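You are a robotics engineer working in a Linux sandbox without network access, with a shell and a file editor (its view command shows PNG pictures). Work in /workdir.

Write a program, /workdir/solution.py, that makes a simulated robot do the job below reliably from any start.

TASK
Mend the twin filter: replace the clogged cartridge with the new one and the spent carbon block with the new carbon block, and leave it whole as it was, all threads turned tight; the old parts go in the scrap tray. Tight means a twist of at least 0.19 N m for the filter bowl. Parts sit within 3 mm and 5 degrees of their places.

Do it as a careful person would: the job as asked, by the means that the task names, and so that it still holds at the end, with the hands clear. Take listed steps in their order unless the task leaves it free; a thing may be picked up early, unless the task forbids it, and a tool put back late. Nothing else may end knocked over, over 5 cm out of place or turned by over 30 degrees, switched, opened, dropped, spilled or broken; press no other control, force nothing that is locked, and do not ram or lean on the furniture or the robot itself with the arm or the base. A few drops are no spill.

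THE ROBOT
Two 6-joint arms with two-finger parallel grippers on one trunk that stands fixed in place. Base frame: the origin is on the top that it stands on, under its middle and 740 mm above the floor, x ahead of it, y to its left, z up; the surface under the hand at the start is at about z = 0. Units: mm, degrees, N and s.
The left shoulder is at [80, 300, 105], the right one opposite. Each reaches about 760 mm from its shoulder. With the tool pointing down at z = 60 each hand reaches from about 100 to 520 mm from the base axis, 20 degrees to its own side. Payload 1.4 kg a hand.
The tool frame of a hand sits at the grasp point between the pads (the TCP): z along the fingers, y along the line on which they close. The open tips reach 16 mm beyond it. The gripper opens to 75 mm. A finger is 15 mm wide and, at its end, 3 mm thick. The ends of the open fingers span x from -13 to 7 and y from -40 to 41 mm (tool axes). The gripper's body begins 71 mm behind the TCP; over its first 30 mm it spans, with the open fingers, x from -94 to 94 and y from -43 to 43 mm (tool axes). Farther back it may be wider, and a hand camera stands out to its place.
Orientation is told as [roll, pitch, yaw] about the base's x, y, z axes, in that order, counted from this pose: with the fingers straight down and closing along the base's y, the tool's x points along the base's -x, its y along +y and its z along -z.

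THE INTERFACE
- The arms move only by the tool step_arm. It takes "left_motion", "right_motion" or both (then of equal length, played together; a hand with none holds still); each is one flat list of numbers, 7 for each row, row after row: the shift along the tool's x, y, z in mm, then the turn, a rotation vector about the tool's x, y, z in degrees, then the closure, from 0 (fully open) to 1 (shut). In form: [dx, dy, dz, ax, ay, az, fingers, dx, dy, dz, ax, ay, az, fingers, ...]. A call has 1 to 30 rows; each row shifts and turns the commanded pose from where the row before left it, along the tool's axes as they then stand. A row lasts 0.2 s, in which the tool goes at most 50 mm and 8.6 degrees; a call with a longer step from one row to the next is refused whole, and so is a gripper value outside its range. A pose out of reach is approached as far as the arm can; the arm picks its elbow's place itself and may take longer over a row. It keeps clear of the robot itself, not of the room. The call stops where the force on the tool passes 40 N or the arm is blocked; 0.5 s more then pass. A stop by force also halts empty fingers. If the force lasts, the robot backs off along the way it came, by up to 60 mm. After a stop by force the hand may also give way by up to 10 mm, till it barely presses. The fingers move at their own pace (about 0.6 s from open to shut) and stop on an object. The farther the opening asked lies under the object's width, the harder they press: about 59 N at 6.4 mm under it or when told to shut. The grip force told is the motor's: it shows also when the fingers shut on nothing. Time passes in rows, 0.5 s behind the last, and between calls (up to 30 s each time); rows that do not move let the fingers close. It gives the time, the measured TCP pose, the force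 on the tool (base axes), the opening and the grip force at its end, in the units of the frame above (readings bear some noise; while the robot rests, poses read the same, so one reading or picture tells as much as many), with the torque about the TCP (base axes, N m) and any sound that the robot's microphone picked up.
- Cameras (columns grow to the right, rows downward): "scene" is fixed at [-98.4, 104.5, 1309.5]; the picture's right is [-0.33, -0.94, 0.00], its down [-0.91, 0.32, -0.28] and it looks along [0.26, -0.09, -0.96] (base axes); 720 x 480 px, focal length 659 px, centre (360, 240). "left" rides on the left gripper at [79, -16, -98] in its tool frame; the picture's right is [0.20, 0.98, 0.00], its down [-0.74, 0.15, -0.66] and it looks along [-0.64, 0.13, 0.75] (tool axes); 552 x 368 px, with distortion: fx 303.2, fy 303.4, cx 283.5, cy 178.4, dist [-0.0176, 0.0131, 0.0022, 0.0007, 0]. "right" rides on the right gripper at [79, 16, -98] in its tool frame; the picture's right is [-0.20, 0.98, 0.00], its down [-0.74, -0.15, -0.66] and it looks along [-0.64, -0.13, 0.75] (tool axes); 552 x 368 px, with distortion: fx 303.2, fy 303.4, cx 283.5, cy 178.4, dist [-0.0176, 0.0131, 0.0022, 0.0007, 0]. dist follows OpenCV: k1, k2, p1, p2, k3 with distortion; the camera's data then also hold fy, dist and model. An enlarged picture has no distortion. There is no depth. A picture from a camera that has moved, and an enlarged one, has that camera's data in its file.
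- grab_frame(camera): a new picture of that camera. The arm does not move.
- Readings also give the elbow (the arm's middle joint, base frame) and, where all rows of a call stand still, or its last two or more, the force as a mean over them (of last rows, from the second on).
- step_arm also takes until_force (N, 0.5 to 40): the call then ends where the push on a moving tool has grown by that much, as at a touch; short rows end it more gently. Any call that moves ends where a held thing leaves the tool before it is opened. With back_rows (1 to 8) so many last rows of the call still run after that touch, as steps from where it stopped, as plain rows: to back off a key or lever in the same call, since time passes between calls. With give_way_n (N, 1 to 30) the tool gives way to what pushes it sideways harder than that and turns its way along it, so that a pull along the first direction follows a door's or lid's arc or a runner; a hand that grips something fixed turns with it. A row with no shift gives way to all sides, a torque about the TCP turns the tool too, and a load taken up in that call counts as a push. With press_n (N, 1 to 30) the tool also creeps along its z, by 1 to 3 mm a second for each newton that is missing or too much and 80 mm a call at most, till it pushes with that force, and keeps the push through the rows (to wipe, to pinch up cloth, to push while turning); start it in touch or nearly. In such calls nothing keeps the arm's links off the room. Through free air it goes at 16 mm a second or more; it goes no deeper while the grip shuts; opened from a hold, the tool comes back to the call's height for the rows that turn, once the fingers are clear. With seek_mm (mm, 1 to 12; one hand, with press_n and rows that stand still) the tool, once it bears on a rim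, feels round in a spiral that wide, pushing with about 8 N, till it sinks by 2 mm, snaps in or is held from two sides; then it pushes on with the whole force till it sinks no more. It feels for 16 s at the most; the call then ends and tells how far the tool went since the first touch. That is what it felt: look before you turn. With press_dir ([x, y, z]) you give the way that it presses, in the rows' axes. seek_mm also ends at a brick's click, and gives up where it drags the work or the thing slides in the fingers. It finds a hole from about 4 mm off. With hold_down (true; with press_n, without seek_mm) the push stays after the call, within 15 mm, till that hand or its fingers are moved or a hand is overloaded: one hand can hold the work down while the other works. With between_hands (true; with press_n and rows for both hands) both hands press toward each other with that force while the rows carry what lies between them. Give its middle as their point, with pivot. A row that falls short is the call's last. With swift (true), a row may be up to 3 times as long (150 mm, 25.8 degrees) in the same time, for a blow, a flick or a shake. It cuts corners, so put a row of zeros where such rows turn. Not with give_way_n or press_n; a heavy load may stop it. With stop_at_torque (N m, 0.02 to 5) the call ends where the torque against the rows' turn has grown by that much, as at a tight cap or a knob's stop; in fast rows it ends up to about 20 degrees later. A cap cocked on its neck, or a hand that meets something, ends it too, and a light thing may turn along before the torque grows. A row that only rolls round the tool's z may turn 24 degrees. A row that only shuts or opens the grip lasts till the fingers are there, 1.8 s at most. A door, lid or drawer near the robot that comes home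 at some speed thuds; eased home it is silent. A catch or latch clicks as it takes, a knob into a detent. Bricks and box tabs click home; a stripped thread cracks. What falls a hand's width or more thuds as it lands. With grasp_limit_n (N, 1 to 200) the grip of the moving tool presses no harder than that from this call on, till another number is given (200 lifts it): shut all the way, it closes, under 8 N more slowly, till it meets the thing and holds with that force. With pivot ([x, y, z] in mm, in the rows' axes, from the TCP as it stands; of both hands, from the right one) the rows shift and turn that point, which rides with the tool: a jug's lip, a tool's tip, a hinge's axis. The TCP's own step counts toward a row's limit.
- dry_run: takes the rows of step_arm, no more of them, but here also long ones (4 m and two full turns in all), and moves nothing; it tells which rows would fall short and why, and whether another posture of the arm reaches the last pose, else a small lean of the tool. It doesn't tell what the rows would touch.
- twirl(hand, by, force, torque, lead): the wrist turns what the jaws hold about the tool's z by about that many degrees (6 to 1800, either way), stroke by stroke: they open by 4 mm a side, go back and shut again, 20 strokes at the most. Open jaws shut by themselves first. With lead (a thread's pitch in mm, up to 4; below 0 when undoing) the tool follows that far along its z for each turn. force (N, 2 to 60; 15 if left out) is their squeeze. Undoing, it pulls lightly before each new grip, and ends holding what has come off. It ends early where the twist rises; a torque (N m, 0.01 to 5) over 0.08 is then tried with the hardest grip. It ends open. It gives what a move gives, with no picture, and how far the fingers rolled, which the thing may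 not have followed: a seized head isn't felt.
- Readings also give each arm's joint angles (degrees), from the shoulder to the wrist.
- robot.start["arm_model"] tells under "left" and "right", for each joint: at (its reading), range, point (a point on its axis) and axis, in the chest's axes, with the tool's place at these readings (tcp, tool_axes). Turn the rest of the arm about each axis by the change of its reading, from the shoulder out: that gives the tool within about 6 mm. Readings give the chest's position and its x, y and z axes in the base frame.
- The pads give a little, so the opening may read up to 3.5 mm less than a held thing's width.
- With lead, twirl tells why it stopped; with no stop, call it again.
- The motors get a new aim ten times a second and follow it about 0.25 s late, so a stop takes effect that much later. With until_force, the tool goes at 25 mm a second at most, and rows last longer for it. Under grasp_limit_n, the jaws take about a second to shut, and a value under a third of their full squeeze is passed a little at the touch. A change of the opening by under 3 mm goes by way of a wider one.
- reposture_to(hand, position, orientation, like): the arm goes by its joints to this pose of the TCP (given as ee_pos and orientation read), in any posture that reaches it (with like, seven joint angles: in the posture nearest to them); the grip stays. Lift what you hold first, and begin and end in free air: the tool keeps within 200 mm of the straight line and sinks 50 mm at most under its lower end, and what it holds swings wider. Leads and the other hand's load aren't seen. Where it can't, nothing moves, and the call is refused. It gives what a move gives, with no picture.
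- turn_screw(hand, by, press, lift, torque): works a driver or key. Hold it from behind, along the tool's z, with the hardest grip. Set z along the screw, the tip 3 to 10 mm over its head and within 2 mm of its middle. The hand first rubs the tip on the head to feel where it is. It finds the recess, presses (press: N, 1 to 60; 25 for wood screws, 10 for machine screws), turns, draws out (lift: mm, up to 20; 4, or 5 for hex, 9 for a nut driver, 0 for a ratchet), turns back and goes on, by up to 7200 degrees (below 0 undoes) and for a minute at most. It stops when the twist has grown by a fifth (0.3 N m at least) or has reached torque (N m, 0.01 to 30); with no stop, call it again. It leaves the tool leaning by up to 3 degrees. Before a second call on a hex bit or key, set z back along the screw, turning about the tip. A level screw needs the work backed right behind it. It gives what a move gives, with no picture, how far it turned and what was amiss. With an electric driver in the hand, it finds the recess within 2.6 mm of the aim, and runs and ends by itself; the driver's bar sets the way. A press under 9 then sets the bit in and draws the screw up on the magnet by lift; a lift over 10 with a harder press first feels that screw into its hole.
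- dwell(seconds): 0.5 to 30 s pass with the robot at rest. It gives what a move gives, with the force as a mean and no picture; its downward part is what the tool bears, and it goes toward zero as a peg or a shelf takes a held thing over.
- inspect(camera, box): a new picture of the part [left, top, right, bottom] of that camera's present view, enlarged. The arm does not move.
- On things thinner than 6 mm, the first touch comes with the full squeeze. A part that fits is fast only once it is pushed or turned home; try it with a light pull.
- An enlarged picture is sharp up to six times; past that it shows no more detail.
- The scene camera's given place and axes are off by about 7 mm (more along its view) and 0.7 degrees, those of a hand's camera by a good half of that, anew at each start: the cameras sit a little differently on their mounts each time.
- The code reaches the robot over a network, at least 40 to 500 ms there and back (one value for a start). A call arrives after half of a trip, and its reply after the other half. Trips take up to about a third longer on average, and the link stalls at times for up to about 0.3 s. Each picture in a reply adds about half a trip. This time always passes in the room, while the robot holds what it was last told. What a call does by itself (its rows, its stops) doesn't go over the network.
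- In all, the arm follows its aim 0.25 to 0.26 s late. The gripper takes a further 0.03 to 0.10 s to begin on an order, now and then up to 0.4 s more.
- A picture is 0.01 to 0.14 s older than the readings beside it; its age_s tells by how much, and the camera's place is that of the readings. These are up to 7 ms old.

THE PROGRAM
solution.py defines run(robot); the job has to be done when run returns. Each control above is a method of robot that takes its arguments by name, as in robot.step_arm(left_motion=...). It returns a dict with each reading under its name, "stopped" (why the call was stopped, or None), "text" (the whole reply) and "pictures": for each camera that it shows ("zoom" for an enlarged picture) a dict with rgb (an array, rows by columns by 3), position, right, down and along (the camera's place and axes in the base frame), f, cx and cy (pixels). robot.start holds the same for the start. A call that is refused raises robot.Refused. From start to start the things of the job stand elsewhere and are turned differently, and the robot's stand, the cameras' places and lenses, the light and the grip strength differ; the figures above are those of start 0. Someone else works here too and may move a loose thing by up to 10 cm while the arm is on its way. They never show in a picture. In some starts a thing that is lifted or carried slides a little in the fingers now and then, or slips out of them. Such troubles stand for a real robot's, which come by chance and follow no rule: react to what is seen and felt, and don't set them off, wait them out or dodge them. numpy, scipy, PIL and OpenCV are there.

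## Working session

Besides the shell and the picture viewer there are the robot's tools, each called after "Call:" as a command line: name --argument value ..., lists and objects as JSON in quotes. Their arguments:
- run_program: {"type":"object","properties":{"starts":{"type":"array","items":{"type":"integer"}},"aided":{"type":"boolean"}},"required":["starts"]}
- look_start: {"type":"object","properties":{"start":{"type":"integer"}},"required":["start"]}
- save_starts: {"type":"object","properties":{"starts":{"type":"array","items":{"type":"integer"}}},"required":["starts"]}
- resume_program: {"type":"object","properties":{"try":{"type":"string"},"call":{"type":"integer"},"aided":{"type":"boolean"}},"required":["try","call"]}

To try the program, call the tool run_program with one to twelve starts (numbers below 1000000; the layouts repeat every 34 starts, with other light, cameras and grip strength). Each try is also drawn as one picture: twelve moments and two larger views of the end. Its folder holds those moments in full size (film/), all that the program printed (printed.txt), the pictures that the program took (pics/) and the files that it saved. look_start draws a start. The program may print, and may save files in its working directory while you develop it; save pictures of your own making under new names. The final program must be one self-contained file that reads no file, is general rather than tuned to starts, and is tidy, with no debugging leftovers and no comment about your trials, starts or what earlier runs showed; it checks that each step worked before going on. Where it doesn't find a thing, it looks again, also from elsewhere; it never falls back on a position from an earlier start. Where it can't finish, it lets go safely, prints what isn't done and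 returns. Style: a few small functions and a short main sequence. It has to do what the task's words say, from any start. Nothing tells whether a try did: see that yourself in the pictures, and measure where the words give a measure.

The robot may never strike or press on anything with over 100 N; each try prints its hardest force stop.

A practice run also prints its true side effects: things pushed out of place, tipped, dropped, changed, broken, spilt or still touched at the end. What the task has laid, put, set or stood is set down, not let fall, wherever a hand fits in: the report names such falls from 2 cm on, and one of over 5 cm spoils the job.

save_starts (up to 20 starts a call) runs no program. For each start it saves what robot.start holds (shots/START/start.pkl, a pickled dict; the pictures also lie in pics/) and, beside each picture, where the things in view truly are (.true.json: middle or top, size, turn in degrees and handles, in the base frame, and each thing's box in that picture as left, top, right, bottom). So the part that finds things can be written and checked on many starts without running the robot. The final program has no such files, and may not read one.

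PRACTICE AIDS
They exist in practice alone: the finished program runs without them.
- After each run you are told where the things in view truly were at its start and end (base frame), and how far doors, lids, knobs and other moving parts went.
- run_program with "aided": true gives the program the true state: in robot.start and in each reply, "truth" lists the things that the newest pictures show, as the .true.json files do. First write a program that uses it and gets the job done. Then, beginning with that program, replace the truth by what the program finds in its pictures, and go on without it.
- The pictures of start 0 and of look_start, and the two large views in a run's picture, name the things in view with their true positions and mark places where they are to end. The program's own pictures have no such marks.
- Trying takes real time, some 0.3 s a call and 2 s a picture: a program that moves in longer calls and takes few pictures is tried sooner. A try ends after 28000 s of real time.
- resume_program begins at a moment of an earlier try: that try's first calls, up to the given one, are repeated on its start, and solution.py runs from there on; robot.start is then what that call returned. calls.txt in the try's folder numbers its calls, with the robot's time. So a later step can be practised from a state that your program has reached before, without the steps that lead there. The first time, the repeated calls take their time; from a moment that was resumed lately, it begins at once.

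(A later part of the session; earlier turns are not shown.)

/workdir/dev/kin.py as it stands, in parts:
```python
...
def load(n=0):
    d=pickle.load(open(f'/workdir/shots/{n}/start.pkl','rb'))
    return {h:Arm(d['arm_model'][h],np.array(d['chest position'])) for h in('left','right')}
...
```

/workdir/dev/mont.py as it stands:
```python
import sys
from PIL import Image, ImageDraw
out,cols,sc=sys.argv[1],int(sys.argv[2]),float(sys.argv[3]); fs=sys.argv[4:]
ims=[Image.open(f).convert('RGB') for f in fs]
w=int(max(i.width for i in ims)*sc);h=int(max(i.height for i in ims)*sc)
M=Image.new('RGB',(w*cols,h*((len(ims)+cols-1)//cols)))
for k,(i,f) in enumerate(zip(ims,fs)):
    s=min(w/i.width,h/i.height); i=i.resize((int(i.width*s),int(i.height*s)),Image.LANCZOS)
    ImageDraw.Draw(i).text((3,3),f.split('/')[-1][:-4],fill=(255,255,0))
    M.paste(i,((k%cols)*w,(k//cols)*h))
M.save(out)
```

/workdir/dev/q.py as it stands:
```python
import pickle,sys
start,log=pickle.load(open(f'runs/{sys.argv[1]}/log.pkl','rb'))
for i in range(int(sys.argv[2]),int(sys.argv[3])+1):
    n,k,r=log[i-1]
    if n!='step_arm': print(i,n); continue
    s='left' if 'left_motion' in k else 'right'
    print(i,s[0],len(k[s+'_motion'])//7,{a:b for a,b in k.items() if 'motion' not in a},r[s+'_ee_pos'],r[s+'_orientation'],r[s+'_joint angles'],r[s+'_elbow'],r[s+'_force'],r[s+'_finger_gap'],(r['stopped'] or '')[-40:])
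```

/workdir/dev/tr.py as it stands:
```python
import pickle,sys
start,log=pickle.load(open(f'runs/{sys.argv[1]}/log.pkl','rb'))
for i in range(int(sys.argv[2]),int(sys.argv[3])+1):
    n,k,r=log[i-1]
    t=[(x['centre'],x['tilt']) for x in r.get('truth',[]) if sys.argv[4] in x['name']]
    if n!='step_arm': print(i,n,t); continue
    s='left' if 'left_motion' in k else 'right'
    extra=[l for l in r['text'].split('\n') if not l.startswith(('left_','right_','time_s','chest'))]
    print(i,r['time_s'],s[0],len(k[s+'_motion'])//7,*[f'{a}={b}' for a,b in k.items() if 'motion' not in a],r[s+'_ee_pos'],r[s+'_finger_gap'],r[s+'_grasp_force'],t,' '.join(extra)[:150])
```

Call:
run_program --starts '[0,1,5,6]' --aided true

```text
start 0: the program ran to its end; ended at 533 s after 272 calls; force stops 5, the hardest at 45 N; side effects: none; picture: runs/024_start0/film.png
truly, at the start (base frame, mm): new cartridge middle [203.0, -111.0, 46.0], turned 134.0 degrees; new carbon block middle [190.0, -32.0, 46.0], turned -96.0 degrees; filter bowl middle [310.0, 122.0, 80.0], turned -90.0 degrees; filter bowl middle [310.0, 18.0, 80.0], turned -90.0 degrees; clogged cartridge middle [310.0, 122.0, 74.0], turned -90.0 degrees; spent carbon block middle [310.0, 18.0, 74.0], turned -90.0 degrees; scrap top [288.0, -263.0, 4.0], turned -86.0 degrees; scrap tray middle [288.0, -263.0, 15.0], turned -86.0 degrees; cross screwdriver middle [435.0, 490.0, 15.0], turned -90.0 degrees; twin filter leaflet middle [565.0, -76.0, 133.0], turned -108.0 degrees; bare marble slab middle [300.0, 550.0, 16.0], turned -90.0 degrees; finished plate stand middle [620.0, 610.0, 64.0], turned -90.0 degrees
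truly, at the end (base frame, mm): new cartridge middle [310.0, 122.0, 74.0], turned 159.0 degrees; new carbon block middle [190.0, -32.0, 46.0], turned -96.0 degrees; filter bowl middle [310.0, 122.0, 80.0], turned -111.0 degrees; filter bowl middle [310.0, 18.0, 85.0], turned -81.0 degrees; clogged cartridge middle [286.0, -223.0, 50.0], turned -152.0 degrees; spent carbon block middle [310.0, 18.0, 74.0], turned -90.0 degrees; scrap top [288.0, -263.0, 4.0], turned -86.0 degrees; scrap tray middle [288.0, -263.0, 15.0], turned -86.0 degrees; cross screwdriver middle [435.0, 490.0, 15.0], turned -90.0 degrees; bare marble slab middle [300.0, 550.0, 16.0], turned -90.0 degrees; twin filter leaflet middle [565.0, -76.0, 133.0], turned -108.0 degrees
HARNESS {(4, 0): 2, (7, 0): 3, (5, 0): 2} /workdir/runs/024_start0
 250   484 DROP carbon bowl [ -2.3 -52.4  50.8]
 253   492 SETBACK the left arm was stopped in row 5 (left hand): the arm was blocked; the commanded pose is now the measured one
 254   494 REACH
 255   495 SETBACK the left arm was stopped in row 3 (left hand): the force on the tool passed its limit at 44 N (the readings are from after the stop); the commanded pose is now the measured one
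 256   498 SETBACK the left arm was stopped in row 5 (left hand): the arm was blocked; the commanded pose is now the measured one
 257   500 SETBACK the left arm was stopped in row 5 (left hand): the arm was blocked; the commanded pose is now the measured one
 258   503 SETBACK the left arm was stopped in row 5 (left hand): the force on the tool passed its limit at 45 N (the readings are from after the stop); the commanded pose is now the measured one
 259   505 SETBACK the left arm was stopped in row 5 (left hand): the force on the tool passed its limit at 44 N (the readings are from after the stop); the commanded pose is now the measured one
 260   507 SETBACK the left arm was stopped in row 5 (left hand): the arm was blocked; the commanded pose is now the measured one
 261   510 SETBACK the left arm was stopped in row 5 (left hand): the force on the tool passed its limit at 42 N (the readings are from after the stop); the commanded pose is now the measured one
 262   512 SETBACK the left arm was stopped in row 5 (left hand): the arm was blocked; the commanded pose is now the measured one
 263   515 SETBACK the left arm was stopped in row 5 (left hand): the arm was blocked; the commanded pose is now the measured one
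 264   517 SETBACK the left arm was stopped in row 5 (left hand): the arm was blocked; the commanded pose is now the measured one
 265   520 SETBACK the left arm was stopped in row 5 (left hand): the force on the tool passed its limit at 44 N (the readings are from after the stop); the commanded pose is now the measured one
Stopped: the left arm was stopped in row 5 (left hand): the force on the tool passed its limit at 44 N (the readings are from after the stop); the commanded pose is now the measured one. Not done: put aside the carbon bowl, scrap the spent carbon block, put in the new carbon block, put on the carbon bowl.
 269   527 REACH
END cpu 25

start 1: the program ran to its end; ended at 659 s after 362 calls; force stops 0; side effects: none; picture: runs/024_start1/film.png
truly, at the start (base frame, mm): new cartridge middle [392.0, 7.0, 46.0], turned -159.0 degrees; new carbon block middle [111.0, -155.0, 46.0], turned -122.0 degrees; filter bowl middle [260.0, 72.0, 80.0], turned -90.0 degrees; filter bowl middle [260.0, -32.0, 80.0], turned -90.0 degrees; clogged cartridge middle [260.0, 72.0, 74.0], turned -90.0 degrees; spent carbon block middle [260.0, -32.0, 74.0], turned -90.0 degrees; scrap top [329.0, -244.0, 4.0], turned 72.0 degrees; scrap tray middle [329.0, -244.0, 15.0], turned 72.0 degrees; cross screwdriver middle [385.0, 440.0, 15.0], turned -90.0 degrees; bare marble slab middle [250.0, 500.0, 16.0], turned -90.0 degrees; twin filter leaflet middle [564.0, -24.0, 133.0], turned -94.0 degrees; finished plate stand middle [570.0, 560.0, 64.0], turned -90.0 degrees
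truly, at the end (base frame, mm): new cartridge middle [374.0, -157.0, 20.0], turned 71.0 degrees; new carbon block middle [111.0, -155.0, 46.0], turned -122.0 degrees; filter bowl middle [136.0, 71.0, 51.0], turned -135.0 degrees; filter bowl middle [260.0, -32.0, 80.0], turned -90.0 degrees; clogged cartridge middle [335.0, -212.0, 50.0], turned -135.0 degrees; spent carbon block middle [260.0, -32.0, 74.0], turned -90.0 degrees; scrap top [324.0, -252.0, 4.0], turned 71.0 degrees; scrap tray middle [324.0, -252.0, 15.0], turned 71.0 degrees; cross screwdriver middle [385.0, 440.0, 15.0], turned -90.0 degrees; bare marble slab middle [250.0, 500.0, 16.0], turned -90.0 degrees; finished plate stand middle [570.0, 560.0, 64.0], turned -90.0 degrees; twin filter leaflet middle [596.0, -28.0, 133.0], turned -89.0 degrees
HARNESS {(3, 0): 4, (2, 0): 16, (6, 0): 19} /workdir/runs/024_start1
 141   228 DROP new cartridge [  1.1  51.1 175.5]
 142   232 SETBACK the new cartridge slipped out of the fingers
 166   262 SPOT new cartridge 0.71 [  86.7 -153.3   20.6] [-0.9  0.4  0. ]
 166   262 NUDGE new cartridge left 11.20 [29.5 -5.2  0. ]
 180   295 SETBACK the left arm can't reach
 180   295 NUDGE new cartridge left 14.31 [26. 15.  0.]
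 185   310 SETBACK the new cartridge is not as it seemed
 185   310 PLAN new cartridge right -104 70 -0.86 -35.69 2
 194   334 SETBACK the new cartridge is not as it seemed
 195   336 NUDGE new cartridge left 10.33 [29.5  5.2  0. ]
 210   368 SETBACK the left arm can't reach
 210   368 NUDGE new cartridge left 14.25 [23.  19.3  0. ]
 215   383 SETBACK the new cartridge is not as it seemed
 215   383 PLAN new cartridge right -90 69 -3.69 -38.82 2
 229   417 SETBACK the fingers missed the new cartridge
 254   448 SPOT new cartridge 0.55 [ 119.6 -171.1   19.4] [-0.9  0.3  0. ]
 254   448 NUDGE new cartridge left 1.06 [23.  19.3  0. ]
 271   487 SETBACK the new cartridge is not as it seemed
 271   487 PLAN new cartridge right -104 42 1.05 -34.21 2
 277   507 SETBACK the new cartridge is not as it seemed
 277   507 PLAN new cartridge right -104 70 -0.65 -35.66 2
 290   538 SETBACK the fingers missed the new cartridge
 315   569 SPOT new cartridge 0.62 [ 114.7 -178.6   21.9] [-0.9  0.3  0. ]
 315   569 PLAN new cartridge right -104 70 -0.06 -35.12 2
 327   600 SETBACK the fingers missed the new cartridge
 352   631 SPOT new cartridge 0.61 [ 114.4 -177.8   21. ] [-0.9  0.3  0. ]
 352   631 PLAN new cartridge right -104 70 -0.24 -35.28 2
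 357   652 SETBACK the fingers met something on their way to the new cartridge
Stopped: the fingers met something on their way to the new cartridge. Not done: put in the new cartridge, put on the sediment bowl, put aside the carbon bowl, scrap the spent carbon block, put in the new carbon block, put on the carbon bowl.
END cpu 126

start 5: the program ran to its end; ended at 1192 s after 647 calls; force stops 1, the hardest at 43 N; side effects: none; picture: runs/024_start5/film.png
truly, at the start (base frame, mm): new cartridge middle [211.0, -29.0, 46.0], turned -18.0 degrees; new carbon block middle [242.0, -154.0, 46.0], turned -11.0 degrees; filter bowl middle [310.0, 122.0, 80.0], turned -90.0 degrees; filter bowl middle [310.0, 18.0, 80.0], turned -90.0 degrees; clogged cartridge middle [310.0, 122.0, 74.0], turned -90.0 degrees; spent carbon block middle [310.0, 18.0, 74.0], turned -90.0 degrees; scrap top [387.0, -245.0, 4.0], turned -97.0 degrees; scrap tray middle [387.0, -245.0, 15.0], turned -97.0 degrees; cross screwdriver middle [435.0, 490.0, 15.0], turned -90.0 degrees; twin filter leaflet middle [534.0, 102.0, 133.0], turned -104.0 degrees; bare marble slab middle [300.0, 550.0, 16.0], turned -90.0 degrees; finished plate stand middle [620.0, 610.0, 64.0], turned -90.0 degrees
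truly, at the end (base frame, mm): new cartridge middle [310.0, 122.0, 74.0], turned 12.0 degrees; new carbon block middle [310.0, 18.0, 74.0], turned 41.0 degrees; filter bowl middle [310.0, 122.0, 80.0], turned 14.0 degrees; filter bowl middle [310.0, 18.0, 80.0], turned -106.0 degrees; clogged cartridge middle [395.0, -204.0, 50.0], turned -137.0 degrees; spent carbon block middle [390.0, -285.0, 50.0], turned -179.0 degrees; scrap top [387.0, -245.0, 4.0], turned -97.0 degrees; scrap tray middle [387.0, -245.0, 15.0], turned -97.0 degrees; cross screwdriver middle [435.0, 490.0, 15.0], turned -90.0 degrees; bare marble slab middle [300.0, 550.0, 16.0], turned -90.0 degrees; twin filter leaflet middle [534.0, 102.0, 133.0], turned -104.0 degrees
HARNESS {(5, 0): 11, (4, 0): 13, (0, 0): 7} /workdir/runs/024_start5
  80   148 DROP sediment bowl [-1.1 50.6 50.2]
 262   495 DROP carbon bowl [  0.  -50.2  47.9]
 263   498 SETBACK the carbon bowl slipped out of the fingers
 286   528 SPOT carbon bowl 0.41 [  0.  -52.   85.7] [0. 0. 1.]
 333   624 DROP spent carbon block [  0.4 -43.7 169.7]
 334   628 SETBACK the spent carbon block slipped out of the fingers
 380   689 SPOT spent carbon block 0.49 [ -82.3 -418.6   21.3] [-0.5 -0.9  0. ]
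 380   689 NUDGE spent carbon block right 11.46 [ 0. 30.  0.]
 395   724 SETBACK the spent carbon block is hemmed in
 396   726 NUDGE spent carbon block right 14.46 [10.3 28.2  0. ]
 413   760 SETBACK the spent carbon block is not as it seemed
 414   762 NUDGE spent carbon block right 14.50 [-19.3 -23.    0. ]
 430   795 SETBACK the spent carbon block is not as it seemed
 431   798 NUDGE spent carbon block right 14.18 [-10.3  28.2   0. ]
 446   829 SETBACK the spent carbon block is hemmed in
 447   831 NUDGE spent carbon block right 14.72 [ -5.2 -29.5   0. ]
 462   863 SETBACK the spent carbon block is not as it seemed
 463   865 NUDGE spent carbon block right 14.57 [15. 26.  0.]
 480   898 SETBACK the spent carbon block is not as it seemed
 481   900 PLAN spent carbon block right -52 22 -9.21 -43.83 2
 497   938 SLID 61.53 95.00 [ 5.8 -1.  -4.5  0.3 -5.2 -0.3] |sbl -49,-367,181 y-33 t89
 509   959 PLAN spent carbon block right 30 30 14.51 25.86 0
 539  1006 PLAN new carbon block right 14 28 18.00 29.28 0
 570  1047 PLAN carbon bowl left 18 29 17.73 29.93 0
END cpu 124

start 6: the program ran to its end; ended at 1107 s after 656 calls; force stops 0; side effects: none; picture: runs/024_start6/film.png
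truly, at the start (base frame, mm): new cartridge middle [246.0, -15.0, 46.0], turned 90.0 degrees; new carbon block middle [119.0, -162.0, 46.0], turned 16.0 degrees; filter bowl middle [360.0, 122.0, 80.0], turned -90.0 degrees; filter bowl middle [360.0, 18.0, 80.0], turned -90.0 degrees; clogged cartridge middle [360.0, 122.0, 74.0], turned -90.0 degrees; spent carbon block middle [360.0, 18.0, 74.0], turned -90.0 degrees; scrap top [395.0, -255.0, 4.0], turned -42.0 degrees; scrap tray middle [395.0, -255.0, 15.0], turned -42.0 degrees; cross screwdriver middle [485.0, 490.0, 15.0], turned -90.0 degrees; bare marble slab middle [350.0, 550.0, 16.0], turned -90.0 degrees; twin filter leaflet middle [592.0, 87.0, 133.0], turned -91.0 degrees; finished plate stand middle [670.0, 610.0, 64.0], turned -90.0 degrees
truly, at the end (base frame, mm): new cartridge middle [360.0, 122.0, 74.0], turned -71.0 degrees; new carbon block middle [360.0, 18.0, 74.0], turned 16.0 degrees; filter bowl middle [360.0, 122.0, 80.0], turned -65.0 degrees; filter bowl middle [360.0, 18.0, 80.0], turned -49.0 degrees; clogged cartridge middle [428.0, -284.0, 50.0], turned -152.0 degrees; spent carbon block middle [369.0, -233.0, 50.0], turned -69.0 degrees; scrap top [395.0, -255.0, 4.0], turned -42.0 degrees; scrap tray middle [395.0, -255.0, 15.0], turned -42.0 degrees; bare marble slab middle [350.0, 550.0, 16.0], turned -90.0 degrees; twin filter leaflet middle [592.0, 87.0, 133.0], turned -91.0 degrees; cutlery beaker middle [15.0, 525.0, 43.0], turned -92.0 degrees
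HARNESS {(2, 0): 8, (4, 0): 13, (3, 0): 8} /workdir/runs/024_start6
 140   226 DROP new cartridge [-111.3  -96.4  172.6]
 141   229 SETBACK the new cartridge slipped out of the fingers
 163   255 SPOT new cartridge 0.66 [ -72.6 -150.3   20.1] [-0.6  0.8  0. ]
 163   255 PLAN new cartridge left -62 22 8.36 -11.82 1
 168   269 END new cartridge True 0.90 True
 168   269 SETBACK the new cartridge is not as it seemed
 169   271 PLAN new cartridge right -62 22 12.97 -3.68 1
 175   286 END new cartridge True 0.09 False
 175   286 SETBACK the new cartridge is not as it seemed
 176   288 PLAN new cartridge right -62 22 13.05 -3.55 1
 181   297 END new cartridge True 0.08 False
 184   302 END new cartridge True 0.02 False
 196   324 SETBACK the right arm was stopped in row 4 (right hand): the arm was blocked (forearm on something outside); the commanded pose is now the measured one
 204   336 SETBACK the right arm was stopped in row 4 (right hand): the arm was blocked (forearm on something outside); the commanded pose is now the measured one
 220   361 SETBACK something is under the new cartridge
 245   395 SPOT scrap tray 0.60 [  41.2 -329.4   14.6] [0. 0. 1.]
 260   418 END new cartridge True 0.03 False
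 260   418 PLAN new cartridge left 14 28 18.00 30.94 0
 266   431 END new cartridge True 0.11 False
 291   460 END new cartridge True 0.06 False
 291   460 PLAN sediment bowl left 18 29 17.73 32.13 0
 305   481 DROP sediment bowl [-125.2   53.6  162.9]
 306   484 SETBACK the sediment bowl slipped out of the fingers
 328   511 SPOT sediment bowl 0.72 [-258.3  -26.4   30.7] [ 0.4 -0.9  0. ]
 328   511 PLAN sediment bowl right -62 22 15.71 -4.71 1
 356   557 PLAN sediment bowl left 18 29 17.73 32.13 0
 458   781 DROP carbon bowl [ -2.  -50.3  47.1]
 459   783 SETBACK the carbon bowl slipped out of the fingers
 482   811 SPOT carbon bowl 0.52 [  0.  -52.   86.5] [0. 0. 1.]
END cpu 85
```

```bash
cd /workdir && python dev/q.py 024_start0 249 254 | cut -c1-230; python - <<'E'
import pickle
s,log=pickle.load(open('runs/024_start0/log.pkl','rb'))
print(log[251][2]['text'][-700:]); print(log[251][1])
E
awk '($1>=166 && $1<=230)' runs/024_start1/notes.txt | grep -v "learn\|guess\|stroke \|verify\| 5 [0-9. ]*\[" | cut -c1-170;  python dev/tr.py 024_start1 167 216 "new cart" | cut -c1-130
```

```text
249 l 26 {'stop_at_torque': 1.0} [297.0, -1.7, 113.0] [-3.3, -11.6, 48.1] [50.6, 22.0, 0.0, 79.8, 76.7, 102.0, 98.3] [134.8, 207.8, 350.0] [-2.0, 1.7, -1.5] 54.7 
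250 l 4 {'until_force': 10} [298.0, -2.0, 128.3] [-3.3, -11.8, 48.1] [50.6, 22.3, 0.0, 75.9, 80.2, 102.1, 98.2] [136.2, 207.0, 349.0] [-2.6, 2.2, -1.8] 54.7 
251 l 13 {} [302.5, 7.6, 127.4] [-0.4, -18.2, -52.1] [50.1, 16.4, 0.0, 84.8, 60.5, 88.9, -1.9] [120.9, 227.0, 357.8] [-0.8, -1.0, 0.0] 55.3 
252 l 6 {} [303.8, 7.8, 131.9] [-0.9, -5.2, -52.1] [49.9, 30.5, 0.0, 63.5, 80.8, 88.9, -2.2] [159.0, 182.1, 333.1] [-5.2, 5.1, -35.9] 54.9 
253 l 5 {} [302.9, 6.6, 127.2] [-1.3, -5.2, -52.0] [49.9, 30.5, 0.0, 64.7, 79.7, 88.5, -2.1] [159.0, 182.1, 333.1] [-2.3, 1.9, -4.7] 54.7 e commanded pose is now the measured one
254 l 5 {} [303.4, 9.1, 129.5] [-1.4, -4.2, -51.9] [49.7, 31.3, 0.0, 62.9, 81.7, 88.4, -2.3] [162.0, 179.9, 330.9] [-7.0, 1.9, -26.0] 54.7 

left_orientation: [-0.9, -5.2, -52.1]
left_force: [-5.2, 5.1, -35.9]
left_ft_torque: [-0.06, -0.07, 0.08]
left_finger_gap: 54.9
left_grasp_force: 57.8
left_joint angles: [49.9, 30.5, 0.0, 63.5, 80.8, 88.9, -2.2]
left_elbow: [159.0, 182.1, 333.1]
right_ee_pos: [351.6, -335.1, 252.8]
right_orientation: [0.1, -31.2, -7.3]
right_force: [0.8, -0.4, 0.1]
right_ft_torque: [-0.02, 0.0, -0.03]
right_finger_gap: 59.9
right_grasp_force: 0.1
right_joint angles: [-6.8, -8.2, 0.0, 84.9, 72.1, 90.2, 0.4]
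right_elbow: [42.1, -297.9, 366.1]
left joints allow a turn about the tool's z of: [120.0, -120.0]
chest position: [-0.0, 0.0, 105.1]
chest axes: [[1.0, 0.0, -0.0004], [0.0, 1.0, 0.0], [0.0004, 0.0, 1.0]]
{'left_motion': [-4.564211419297308, 0.38211205336980153, -12.419670314618578, -0.1314722738540245, 0.05980879302314027, -0.08315000969396516, 1.0, -4.445035604818385, -0.04621647186008666, -14.267999057715942, 0.024284420330143545, -0.01248603889316204, 0.0172146765706811, 1.0, -4.438597291186243, -0.05145031584531542, -14.254680552678714, 0.02428060583944436, -0.01264424209471092, 0.017217636775925613, 1.0, -4.434360368261299, -0.05636482229955364, -14.245838038436771, 0.02427206230618131, -0.012825169615144218, 0.017222322477890475, 1.0, -4.4271733593489975, -0.06135378140450228, -14.23547201456794, 0.024261944441224054, -0.01304046575977938, 0.017227980149099806, 1.0, -4.4118753115266784, -0.06655340817961794, -14.220987978237133, 0.024249312576851957, -0.013312877679531786, 0.017235182029090308, 1.0]}
 166   262 SPOT new cartridge 0.71 [  86.7 -153.3   20.6] [-0.9  0.4  0. ]
 166   262 NUDGE new cartridge left 11.20 [29.5 -5.2  0. ]
 171   282 fit new cartridge 4 37.52 40.19 [-0.4 -5.3  1.4] #122
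 171   282 fit new cartridge 14 37.52 39.28 [-0.4 -5.3  1.3] #123
 174   286 fit new cartridge 4 33.34 45.06 [-1.2  0.3 -0.6] #124
 174   286 fit new cartridge 14 35.45 44.22 [-1.3  0.2 -0.5] #125
 180   295 SETBACK the left arm can't reach
 180   295 NUDGE new cartridge left 14.31 [26. 15.  0.]
 185   310 fit new cartridge 4 47.20 54.75 [-10.1  -3.1   0.6] #126
 185   310 fit new cartridge 14 45.06 54.56 [-10.   -3.3   0.5] #127
 185   310 SETBACK the new cartridge is not as it seemed
 185   310 PLAN new cartridge right -104 70 -0.86 -35.69 2
 191   330 fit new cartridge 4 19.79 23.00 [-4.   7.6 -0.3] #128
 191   330 fit new cartridge 14 19.92 23.00 [-4.2  7.5  0. ] #129
 194   334 fit new cartridge 4 28.03 31.00 [-4.   7.7 -1.3] #130
 194   334 fit new cartridge 14 27.96 31.00 [-4.1  7.8 -0.9] #131
 194   334 SETBACK the new cartridge is not as it seemed
 195   336 NUDGE new cartridge left 10.33 [29.5  5.2  0. ]
 201   356 fit new cartridge 4 38.45 42.81 [ 2.7 -5.6  0.7] #132
 201   356 fit new cartridge 14 39.06 42.94 [ 2.7 -5.7  0.7] #133
 204   360 fit new cartridge 4 35.73 46.28 [-1.   0.3  0.1] #134
 204   360 fit new cartridge 14 35.66 46.28 [-1.   0.2  0.1] #135
 210   368 SETBACK the left arm can't reach
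 210   368 NUDGE new cartridge left 14.25 [23.  19.3  0. ]
 215   383 fit new cartridge 4 46.61 54.66 [-11.  -11.7   0.5] #136
 215   383 fit new cartridge 14 50.61 54.62 [-11.1 -11.9   0.5] #137
 215   383 SETBACK the new cartridge is not as it seemed
 215   383 PLAN new cartridge right -90 69 -3.69 -38.82 2
 221   402 fit new cartridge 4 22.00 22.00 [-1.1  6.5 -0.5] #138
 221   402 fit new cartridge 14 23.00 23.00 [-1.3  6.5 -0.2] #139
 224   407 fit new cartridge 4 25.20 32.28 [ 0.4  6.6 -1.9] #140
 224   407 fit new cartridge 14 25.72 32.44 [ 0.5  6.5 -2. ] #141
 228   416 squeeze 44.00 56.10 [0.1, -1.3, 11.1]
 229   417 SETBACK the fingers missed the new cartridge
167 275.4 r 12 [350.3, -333.9, 251.2] 59.9 0.1 [([346.0, -133.0, 21.0], 90)] right joints allow a turn about the tool's z of: [120
168 279.3 l 15 [362.8, -123.5, 251.7] 59.6 0.0 [([346.0, -133.0, 21.0], 90)] left joints allow a turn about the tool's z of: [140.
169 281.1 l 5 [363.5, -128.3, 106.9] 59.6 0.1 [([346.0, -133.0, 21.0], 90)] left joints allow a turn about the tool's z of: [140.0
170 282.1 l 1 [361.9, -126.9, 104.3] 59.6 0.0 [([346.0, -133.0, 21.0], 90)] left joints allow a turn about the tool's z of: [140.0
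171 grab_frame [([346.0, -133.0, 21.0], 90)]
172 285.3 l 4 until_force=12 [362.5, -134.0, 63.0] 59.6 0.1 [([346.0, -133.0, 21.0], 90)] left joints allow a turn about the tool'
173 286.2 l 1 [362.5, -133.9, 62.8] 59.6 0.0 [([346.0, -133.0, 21.0], 90)] left joints allow a turn about the tool's z of: [140.0,
174 grab_frame [([346.0, -133.0, 21.0], 90)]
175 287.6 l 1 [362.5, -134.1, 57.2] 59.6 0.1 [([346.0, -133.0, 21.0], 90)] left joints allow a turn about the tool's z of: [140.0,
176 288.5 l 1 [363.4, -134.9, 48.5] 59.6 0.0 [([346.0, -133.0, 21.0], 90)] left joints allow a turn about the tool's z of: [140.0,
177 289.4 l 1 [363.1, -134.8, 48.9] 59.6 0.1 [([346.0, -133.0, 21.0], 90)] left joints allow a turn about the tool's z of: [140.0,
178 291.4 l 1 grasp_limit_n=25 [363.8, -133.7, 44.2] 41.1 21.4 [([347.0, -128.0, 20.0], 90)] left joints allow a turn about the to
179 293.8 l 7 until_force=15 [390.7, -144.1, 52.7] 40.7 21.4 [([366.0, -135.0, 21.0], 91)] left joints allow a turn about the tool
180 294.9 l 1 grasp_limit_n=200 [388.4, -143.4, 50.6] 59.6 0.1 [([364.0, -137.0, 21.0], 90)] left joints allow a turn about the to
181 306.4 l 7 [385.2, -138.3, 247.7] 59.9 0.0 [([362.0, -142.0, 20.0], 90)] left joints allow a turn about the tool's z of: [140.0
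182 307.4 l 1 [370.8, -123.7, 256.4] 59.9 0.0 [([362.0, -142.0, 20.0], 90)] left joints allow a turn about the tool's z of: [140.0
183 309.1 l 5 [372.5, -127.4, 107.5] 59.9 0.1 [([362.0, -142.0, 20.0], 90)] left joints allow a turn about the tool's z of: [140.0
184 310.0 l 1 [373.0, -127.5, 107.9] 59.9 0.0 [([362.0, -142.0, 20.0], 90)] left joints allow a turn about the tool's z of: [140.0
185 grab_frame [([362.0, -142.0, 20.0], 90)]
186 321.6 l 5 [371.1, -123.3, 247.4] 59.9 0.1 [([362.0, -142.0, 20.0], 90)] left joints allow a turn about the tool's z of: [140.0
187 325.0 l 13 [354.8, 334.5, 255.7] 59.9 0.0 [([362.0, -142.0, 20.0], 90)] left joints allow a turn about the tool's z of: [120.0
188 326.9 r 6 [388.2, -159.2, 240.3] 59.9 0.1 [([362.0, -142.0, 20.0], 90)] right joints allow a turn about the tool's z of: [80.0
189 328.6 r 5 [389.1, -154.7, 82.9] 59.9 0.0 [([362.0, -142.0, 20.0], 90)] right joints allow a turn about the tool's z of: [80.0,
190 329.5 r 1 [389.2, -154.8, 83.0] 59.9 0.1 [([362.0, -142.0, 20.0], 90)] right joints allow a turn about the tool's z of: [80.0,
191 grab_frame [([362.0, -142.0, 20.0], 90)]
192 332.8 r 4 until_force=12 [387.8, -155.0, 28.2] 59.9 0.0 [([362.0, -142.0, 20.0], 90)] right joints allow a turn about the tool
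193 333.8 r 1 [387.5, -155.1, 27.9] 59.9 0.1 [([362.0, -142.0, 20.0], 90)] right joints allow a turn about the tool's z of: [80.0,
194 grab_frame [([362.0, -142.0, 20.0], 90)]
195 335.7 r 4 [387.5, -156.2, 79.2] 59.9 0.1 [([362.0, -142.0, 20.0], 90)] right joints allow a turn about the tool's z of: [80.0,
196 347.3 r 6 [388.3, -157.8, 238.6] 59.9 0.1 [([362.0, -142.0, 20.0], 90)] right joints allow a turn about the tool's z of: [80.0
197 349.1 r 5 [354.5, -332.8, 251.9] 59.9 0.1 [([362.0, -142.0, 20.0], 90)] right joints allow a turn about the tool's z of: [120.
198 352.9 l 15 [375.7, -130.4, 252.5] 59.9 0.0 [([362.0, -142.0, 20.0], 90)] left joints allow a turn about the tool's z of: [150.
199 354.7 l 5 [373.9, -133.0, 98.1] 59.9 0.0 [([362.0, -142.0, 20.0], 90)] left joints allow a turn about the tool's z of: [150.0,
200 355.6 l 1 [374.8, -134.8, 104.4] 59.9 0.0 [([362.0, -142.0, 20.0], 90)] left joints allow a turn about the tool's z of: [150.0
201 grab_frame [([362.0, -142.0, 20.0], 90)]
202 358.9 l 4 until_force=12 [377.3, -139.3, 54.3] 59.9 0.1 [([362.0, -142.0, 20.0], 90)] left joints allow a turn about the tool'
203 359.8 l 1 [377.2, -139.3, 53.9] 59.9 0.0 [([362.0, -142.0, 20.0], 90)] left joints allow a turn about the tool's z of: [150.0,
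204 grab_frame [([362.0, -142.0, 20.0], 90)]
205 361.1 l 1 [378.7, -139.4, 50.9] 59.9 0.1 [([362.0, -142.0, 20.0], 90)] left joints allow a turn about the tool's z of: [150.0,
206 362.0 l 1 [376.3, -141.9, 51.5] 59.9 0.1 [([362.0, -142.0, 20.0], 90)] left joints allow a turn about the tool's z of: [150.0,
207 362.9 l 1 [377.5, -141.0, 50.8] 59.9 0.0 [([362.0, -142.0, 20.0], 90)] left joints allow a turn about the tool's z of: [150.0,
208 365.0 l 1 grasp_limit_n=25 [374.6, -140.7, 49.1] 38.9 21.1 [([361.0, -140.0, 21.0], 90)] left joints allow a turn about the to
209 367.2 l 7 until_force=15 [401.9, -137.2, 52.4] 38.9 21.2 [([383.0, -137.0, 25.0], 90)] left joints allow a turn about the tool
210 368.3 l 1 grasp_limit_n=200 [401.2, -138.8, 57.2] 59.9 0.1 [([381.0, -143.0, 21.0], 90)] left joints allow a turn about the to
211 379.6 l 7 [398.1, -133.6, 244.5] 59.9 0.1 [([379.0, -148.0, 20.0], 90)] left joints allow a turn about the tool's z of: [150.0
212 380.5 l 1 [384.4, -120.9, 248.6] 59.9 0.0 [([379.0, -148.0, 20.0], 90)] left joints allow a turn about the tool's z of: [150.0
213 382.4 l 5 [387.1, -125.5, 110.6] 59.9 0.1 [([379.0, -148.0, 20.0], 90)] left joints allow a turn about the tool's z of: [140.0
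214 383.3 l 1 [386.7, -125.9, 111.0] 59.9 0.0 [([379.0, -148.0, 20.0], 90)] left joints allow a turn about the tool's z of: [140.0
215 grab_frame [([379.0, -148.0, 20.0], 90)]
216 394.6 l 5 [384.6, -122.1, 254.7] 59.9 0.2 [([379.0, -148.0, 20.0], 90)] left joints allow a turn about the tool's z of: [150.0
```

```bash
cd /workdir && python dev/mont.py t.png 3 0.8 runs/024_start1/v12{2,4,6,8}.jpg runs/024_start1/v13{0,8}.jpg; awk '($1>=380 && $1<=500)' runs/024_start5/notes.txt | grep -v "learn\|guess\|stroke \|verify\| 5 [0-9. ]*\[\| 14 " | cut -c1-150;  python dev/tr.py 024_start5 380 482 "spent" | cut -c1-110 | grep grasp_lim
```

```text
 380   689 SPOT spent carbon block 0.49 [ -82.3 -418.6   21.3] [-0.5 -0.9  0. ]
 380   689 NUDGE spent carbon block right 11.46 [ 0. 30.  0.]
 384   708 fit spent carbon block 4 18.15 20.00 [-1.7  4.5  0.5] #172
 387   713 fit spent carbon block 4 60.92 67.22 [-2.7  4.7  2.6] #174
 395   724 fit spent carbon block 4 40.34 45.00 [ 1.2 -0.3 -1.2] #176
 395   724 SETBACK the spent carbon block is hemmed in
 396   726 NUDGE spent carbon block right 14.46 [10.3 28.2  0. ]
 401   743 fit spent carbon block 4 42.20 54.00 [ 0.6 -0.  -0.3] #178
 404   748 fit spent carbon block 4 63.16 89.00 [-0.6 -0.3  1.2] #180
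 409   756 right stopped  the held thing left the tool [1.2, 0.3, 0.7] [-0.03, 0.0, -0.02]
 413   760 fit spent carbon block 4 0.37 63.00 [3.3 2.4 0.4] #182
 413   760 SETBACK the spent carbon block is not as it seemed
 414   762 NUDGE spent carbon block right 14.50 [-19.3 -23.    0. ]
 419   779 fit spent carbon block 4 37.00 54.69 [ 0.1  0.3 -0.5] #184
 422   783 fit spent carbon block 4 57.20 90.00 [-1.5  0.3  0.8] #186
 426   791 right stopped  the held thing left the tool [-0.1, -0.2, 0.0] [0.03, -0.02, 0.01]
 430   795 fit spent carbon block 4 50.45 60.00 [22.4  4.1  0.3] #188
 430   795 SETBACK the spent carbon block is not as it seemed
 431   798 NUDGE spent carbon block right 14.18 [-10.3  28.2   0. ]
 436   814 fit spent carbon block 4 17.61 20.00 [-0.6 -0.8 -0.4] #190
 439   819 fit spent carbon block 4 47.67 54.00 [-1.1 -0.7  0. ] #192
 446   829 fit spent carbon block 4 13.17 20.00 [ 2.7 -4.4 -0.3] #194
 446   829 SETBACK the spent carbon block is hemmed in
 447   831 NUDGE spent carbon block right 14.72 [ -5.2 -29.5   0. ]
 452   848 fit spent carbon block 4 38.15 52.78 [ 1.2 -3.5 -0.9] #196
 455   853 fit spent carbon block 4 61.40 90.00 [-1.1  0.3  0.9] #198
 458   858 right stopped  the force on the tool changed by as much as was asked [-2.7, 0.8, 2.8] [0.14, -0.16, 0.0]
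 462   863 fit spent carbon block 4 51.67 62.00 [-4.6 19.5 -0.1] #200
 462   863 SETBACK the spent carbon block is not as it seemed
 463   865 NUDGE spent carbon block right 14.57 [15. 26.  0.]
 468   881 fit spent carbon block 4 46.36 57.25 [-0.2  0.3 -0.1] #202
 471   886 fit spent carbon block 4 61.31 90.00 [-1.4  0.1  1.2] #204
 480   898 fit spent carbon block 4 20.55 36.12 [ 14.6 -10.8  -0.3] #206
 480   898 SETBACK the spent carbon block is not as it seemed
 481   900 PLAN spent carbon block right -52 22 -9.21 -43.83 2
 486   918 fit spent carbon block 4 46.45 71.00 [3.6 1.8 4.1] #208
 489   922 fit spent carbon block 4 48.59 84.62 [ 4.7 -2.6  0.6] #210
 493   928 squeeze 41.40 56.60 [-0.8, 0.9, 5.3]
 494   929 stop spent carbon block -8.55 [-210.6 -138.     0. ] [0. 0. 1.] -5.16
 497   938 held spent carbon block 41.33 95.00 [-0.2 -0.4  0.7  0.   0.  -0. ] #212
 497   938 SLID 61.53 95.00 [ 5.8 -1.  -4.5  0.3 -5.2 -0.3] |sbl -49,-367,181 y-33 t89
 500   944 held spent carbon block 55.04 92.00 [ 0.3  0.2  1.7  0.   0.2 -0. ] #213
390 717.5 r 1 grasp_limit_n=25 [234.3, -327.3, 48.8] 37.0 21.5 [([226.0, -345.0, 21.0], 90)] right joints allo
392 720.9 r 1 grasp_limit_n=200 [233.7, -292.6, 49.8] 60.0 0.1 [([228.0, -314.0, 21.0], 90)] right joints allo
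408 753.6 r 1 grasp_limit_n=25 [228.3, -316.4, 54.7] 29.6 10.9 [([232.0, -316.0, 21.0], 90)] right joints allo
410 757.0 r 1 grasp_limit_n=200 [231.0, -307.1, 60.0] 60.0 0.1 [([240.0, -311.0, 20.0], 90)] right joints allo
425 788.6 r 1 grasp_limit_n=25 [237.7, -310.2, 53.3] 31.0 14.4 [([240.0, -311.0, 20.0], 90)] right joints allo
427 792.3 r 1 grasp_limit_n=200 [231.2, -329.2, 60.9] 59.6 0.0 [([241.0, -329.0, 20.0], 90)] right joints allo
441 822.6 r 1 grasp_limit_n=25 [245.3, -307.9, 49.7] 37.2 20.9 [([241.0, -329.0, 20.0], 90)] right joints allo
443 826.1 r 1 grasp_limit_n=200 [235.2, -278.3, 50.0] 60.0 0.0 [([232.0, -305.0, 20.0], 90)] right joints allo
457 856.4 r 1 grasp_limit_n=25 [228.8, -305.2, 51.4] 32.8 17.5 [([232.0, -305.0, 20.0], 90)] right joints allo
459 859.9 r 1 grasp_limit_n=200 [229.4, -320.4, 60.0] 59.6 0.0 [([220.0, -314.0, 21.0], 90)] right joints allo
475 891.8 r 1 grasp_limit_n=25 [217.0, -315.7, 48.9] 37.2 20.6 [([220.0, -314.0, 21.0], 90)] right joints allo
477 895.3 r 1 grasp_limit_n=200 [230.5, -287.8, 48.9] 60.0 0.1 [([243.0, -295.0, 21.0], 90)] right joints allo
```

View /workdir/t.png

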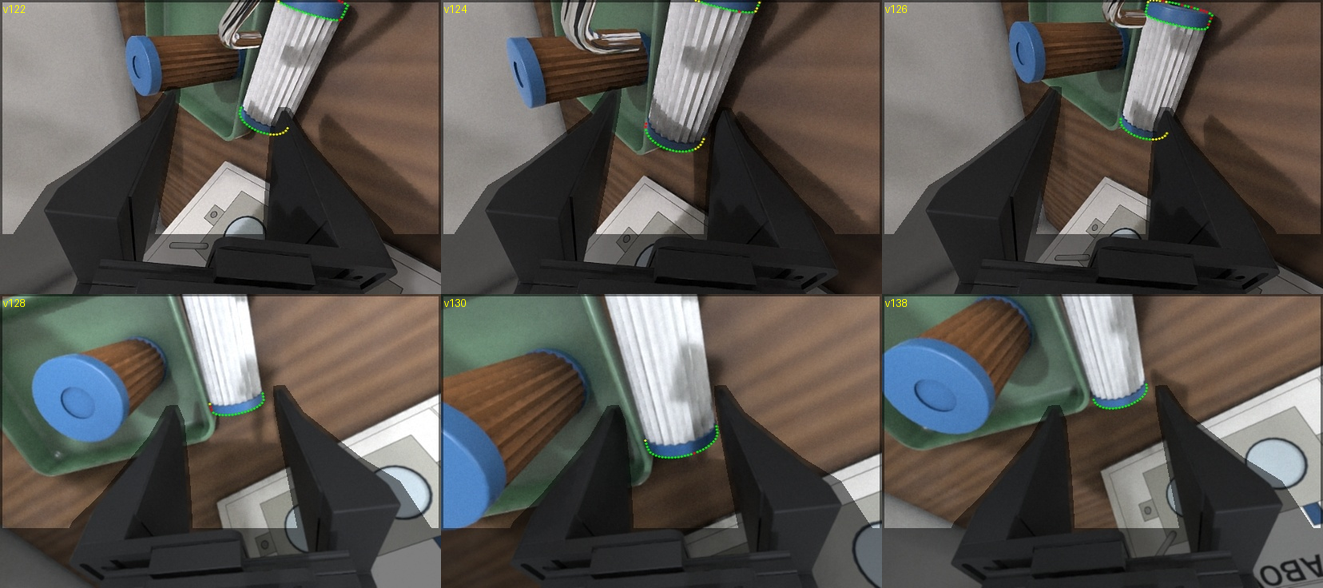

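```bash
cd /workdir && awk '($1>=184 && $1<=260)' runs/024_start6/notes.txt | grep -v "learn\|guess\|stroke \|verify\| 5 [0-9. ]*\[\| 14 \| held " | cut -c1-170;  python dev/q.py 024_start6 192 221 | grep -v grab | cut -c1-200; python dev/tr.py 024_start6 218 220 "new cart" | cut -c1-250
```

```text
 184   302 fit new cartridge 4 71.95 97.44 [ 0.5 -0.5  0.8] #101
 184   302 END new cartridge True 0.02 False
 188   307 squeeze 40.70 59.70 [0.5, 0.4, 0.4]
 189   308 stop new cartridge 9.57 [-220.9  -16.4    0. ] [0. 0. 1.] -34.93
 196   324 right stopped  the arm was blocked (forearm on something outside) [-0.3, -0.2, -0.7] [0.02, -0.04, 0.02]
 196   324 SETBACK the right arm was stopped in row 4 (right hand): the arm was blocked (forearm on something outside); the commanded pose is now the measured one
 197   326 stop new cartridge 9.60 [-220.9  -16.4    0. ] [0. 0. 1.] -34.93
 204   336 right stopped  the arm was blocked (forearm on something outside) [-0.1, -0.9, 0.0] [0.05, 0.01, -0.02]
 204   336 SETBACK the right arm was stopped in row 4 (right hand): the arm was blocked (forearm on something outside); the commanded pose is now the measured one
 205   338 stop new cartridge 9.61 [-220.9  -16.4    0. ] [0. 0. 1.] -34.93
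 217   355 right stopped  the arm was blocked (forearm on something outside) [-0.2, -0.3, 1.0] [0.06, -0.01, -0.03]
 218   356 stage 20 [13.  13.2 44.9] |nca -206,-4,48 y-67 t9
 219   359 right stopped  the arm was blocked (forearm on something outside) [-0.5, -0.1, -0.1] [0.06, 0.0, -0.02]
 219   359 lowered [17.4 17.2 43.3] [-0.5, -0.1, -0.1] |nca -204,-3,44 y-67 t12
 220   361 lowered [15.4 15.5 38.4] [-2.9, -1.8, 5.2] |nca -205,-3,45 y-67 t11
 220   361 SETBACK something is under the new cartridge
 245   395 SPOT scrap tray 0.60 [  41.2 -329.4   14.6] [0. 0. 1.]
 245   395 stop new cartridge 9.13 [-120.7  -72.     0. ] [0. 0. 1.] -63.01
 255   412 stage 20 [-0.9  0.3 20.1] |nca -118,-71,20 y-99 t1
 256   414 lowered [-0.4  0.2 -0.6] [-1.0, -0.6, 1.6] |nca -118,-70,0 y-99 t1
 260   418 fit new cartridge 4 59.25 67.00 [1.1 0.1 0.1] #127
 260   418 END new cartridge True 0.03 False
193 r 25 {} [157.2, 48.8, 236.9] [14.2, 65.5, -23.3] [46.6, 17.8, 0.0, 90.6, 82.1, 24.2, 72.3] [128.9, -226.9, 356.0] [1.6, 0.0, -2.2] 40.7 
194 r 1 {} [157.4, 48.8, 236.8] [14.1, 65.5, -23.3] [46.6, 17.7, 0.0, 90.6, 82.0, 24.2, 72.3] [128.9, -226.9, 356.0] [0.1, -0.3, -0.5] 40.7 
196 r 4 {} [161.3, 53.4, 129.1] [-5.7, 61.8, -41.4] [47.1, 26.2, 0.0, 101.4, 66.9, 29.0, 76.6] [152.8, -200.0, 341.9] [-0.3, -0.2, -0.7] 40.7 e commanded pose is now the measured one
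197 r 5 {} [181.1, 39.6, 181.4] [-7.7, 61.9, -43.1] [43.3, 25.8, 0.0, 90.3, 85.9, 30.2, 69.0] [158.0, -208.0, 342.9] [-1.4, -0.1, -1.7] 40.7 
198 r 3 {} [180.0, 38.0, 238.4] [31.7, 63.7, -8.1] [42.4, 18.9, 0.0, 89.5, 83.3, 22.7, 62.7] [138.0, -229.0, 355.0] [-1.8, -0.8, -0.9] 40.7 
199 r 1 {} [179.9, 38.1, 238.3] [31.7, 63.6, -8.1] [42.5, 18.9, 0.0, 89.5, 83.3, 22.7, 62.8] [138.0, -229.0, 355.0] [0.7, 0.0, 0.3] 40.7 
201 r 1 {} [158.5, 49.3, 239.5] [16.0, 65.8, -22.6] [46.5, 16.7, 0.0, 91.6, 79.8, 23.4, 74.2] [126.0, -230.9, 357.9] [2.3, 1.6, 0.0] 40.7 
202 r 1 {} [158.7, 49.3, 239.2] [15.9, 65.9, -22.7] [46.4, 16.7, 0.0, 91.6, 79.8, 23.4, 74.1] [125.9, -230.1, 358.1] [-0.1, -0.4, 0.0] 40.7 
204 r 4 {} [161.2, 51.7, 129.2] [-4.6, 62.1, -40.7] [46.9, 25.7, 0.0, 102.2, 66.3, 28.8, 76.4] [152.2, -201.9, 343.2] [-0.1, -0.9, 0.0] 40.7 e commanded pose is now the measured one
205 r 5 {} [180.3, 36.1, 181.3] [-6.2, 62.1, -41.9] [42.9, 25.0, 0.0, 91.6, 85.3, 30.1, 68.4] [156.0, -210.0, 344.1] [0.4, 0.3, -0.2] 40.7 
206 r 3 {} [180.6, 35.3, 239.5] [33.0, 63.6, -7.3] [42.0, 18.5, 0.0, 90.1, 83.4, 22.4, 62.1] [136.9, -230.9, 354.9] [0.2, 0.4, -1.0] 40.7 
207 r 1 {} [181.4, 34.9, 239.4] [32.8, 63.6, -7.5] [41.8, 18.5, 0.0, 90.1, 83.4, 22.4, 62.1] [136.9, -230.9, 354.9] [0.3, -0.5, -0.8] 40.7 
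209 r 1 {} [159.2, 49.8, 241.0] [16.1, 65.6, -22.3] [46.4, 17.1, 0.0, 90.7, 80.9, 23.7, 73.4] [126.8, -229.1, 356.9] [2.5, 0.7, -0.1] 40.7 
210 r 1 {} [159.0, 49.8, 241.0] [16.1, 65.6, -22.2] [46.4, 17.1, 0.0, 90.7, 80.9, 23.6, 73.4] [126.8, -229.1, 356.9] [0.6, 0.5, 0.5] 40.7 
212 r 4 {} [160.6, 53.2, 124.8] [-3.2, 61.6, -39.3] [47.2, 25.7, 0.0, 102.9, 64.3, 29.1, 77.1] [151.0, -200.9, 343.0] [0.2, 0.2, 1.8] 40.7 
213 r 1 {} [160.5, 53.0, 124.9] [-3.3, 61.6, -39.5] [47.2, 25.7, 0.0, 102.9, 64.4, 29.1, 77.1] [151.0, -200.9, 343.0] [-0.6, -0.2, 1.1] 40.7 
215 r 3 {'until_force': 10} [163.3, 57.5, 116.4] [2.6, 61.0, -34.2] [47.4, 26.0, 0.0, 103.8, 59.8, 29.4, 77.4] [152.1, -200.0, 342.0] [-2.3, -1.7, 4.3] 40.7 
216 r 2 {} [162.2, 55.8, 111.3] [1.0, 61.0, -35.4] [47.4, 26.6, 0.0, 104.2, 59.9, 29.6, 77.1] [154.0, -197.9, 341.0] [-4.0, -1.9, 6.6] 40.7 
217 r 2 {} [165.0, 58.1, 116.1] [5.6, 60.7, -31.6] [47.3, 25.7, 0.0, 104.2, 58.5, 29.5, 77.3] [151.1, -201.1, 343.1] [-0.2, -0.3, 1.0] 40.7 e commanded pose is now the measured one
218 r 2 {} [163.8, 57.3, 115.2] [4.1, 60.8, -32.9] [47.4, 25.9, 0.0, 104.2, 59.0, 29.6, 77.4] [152.0, -201.0, 343.0] [-0.8, -0.3, 2.4] 40.7 
219 r 10 {'until_force': 7} [165.8, 58.7, 112.3] [10.3, 60.1, -27.4] [47.3, 25.3, 0.0, 105.4, 55.6, 29.6, 76.9] [149.9, -202.0, 344.2] [-0.5, -0.1, -0.1] 40.7 e commanded pose is now the measured one
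220 r 10 {'until_force': 12} [164.5, 58.8, 108.6] [7.2, 60.4, -30.0] [47.4, 26.3, 0.0, 105.1, 56.4, 29.7, 77.1] [153.0, -199.1, 342.0] [-2.9, -1.8, 5.2] 40.7 
221 r 6 {} [180.7, 41.5, 156.1] [0.5, 61.2, -35.5] [43.6, 25.9, 0.0, 95.0, 77.2, 30.5, 68.9] [158.1, -207.1, 341.9] [0.1, -0.5, -1.6] 40.7 
218 355.7 r 2 [163.8, 57.3, 115.2] 40.7 59.6 [([154.0, 66.0, 94.0], 9)] right joints allow a turn about the tool's z of: [40.0, -200.0] the right forearm leant on something, up to 16 N hardest press of base, trunk or arm s
219 358.6 r 10 until_force=7 [165.8, 58.7, 112.3] 40.7 59.8 [([156.0, 67.0, 90.0], 12)] right joints allow a turn about the tool's z of: [40.0, -200.0] the right forearm leant on something, up to 40 N hardest press of base, trunk or arm s
220 361.4 r 10 until_force=12 [164.5, 58.8, 108.6] 40.7 59.8 [([155.0, 67.0, 91.0], 11)] right joints allow a turn about the tool's z of: [40.0, -200.0] the right forearm leant on something, up to 24 N hardest press of base, trunk or arm s
```

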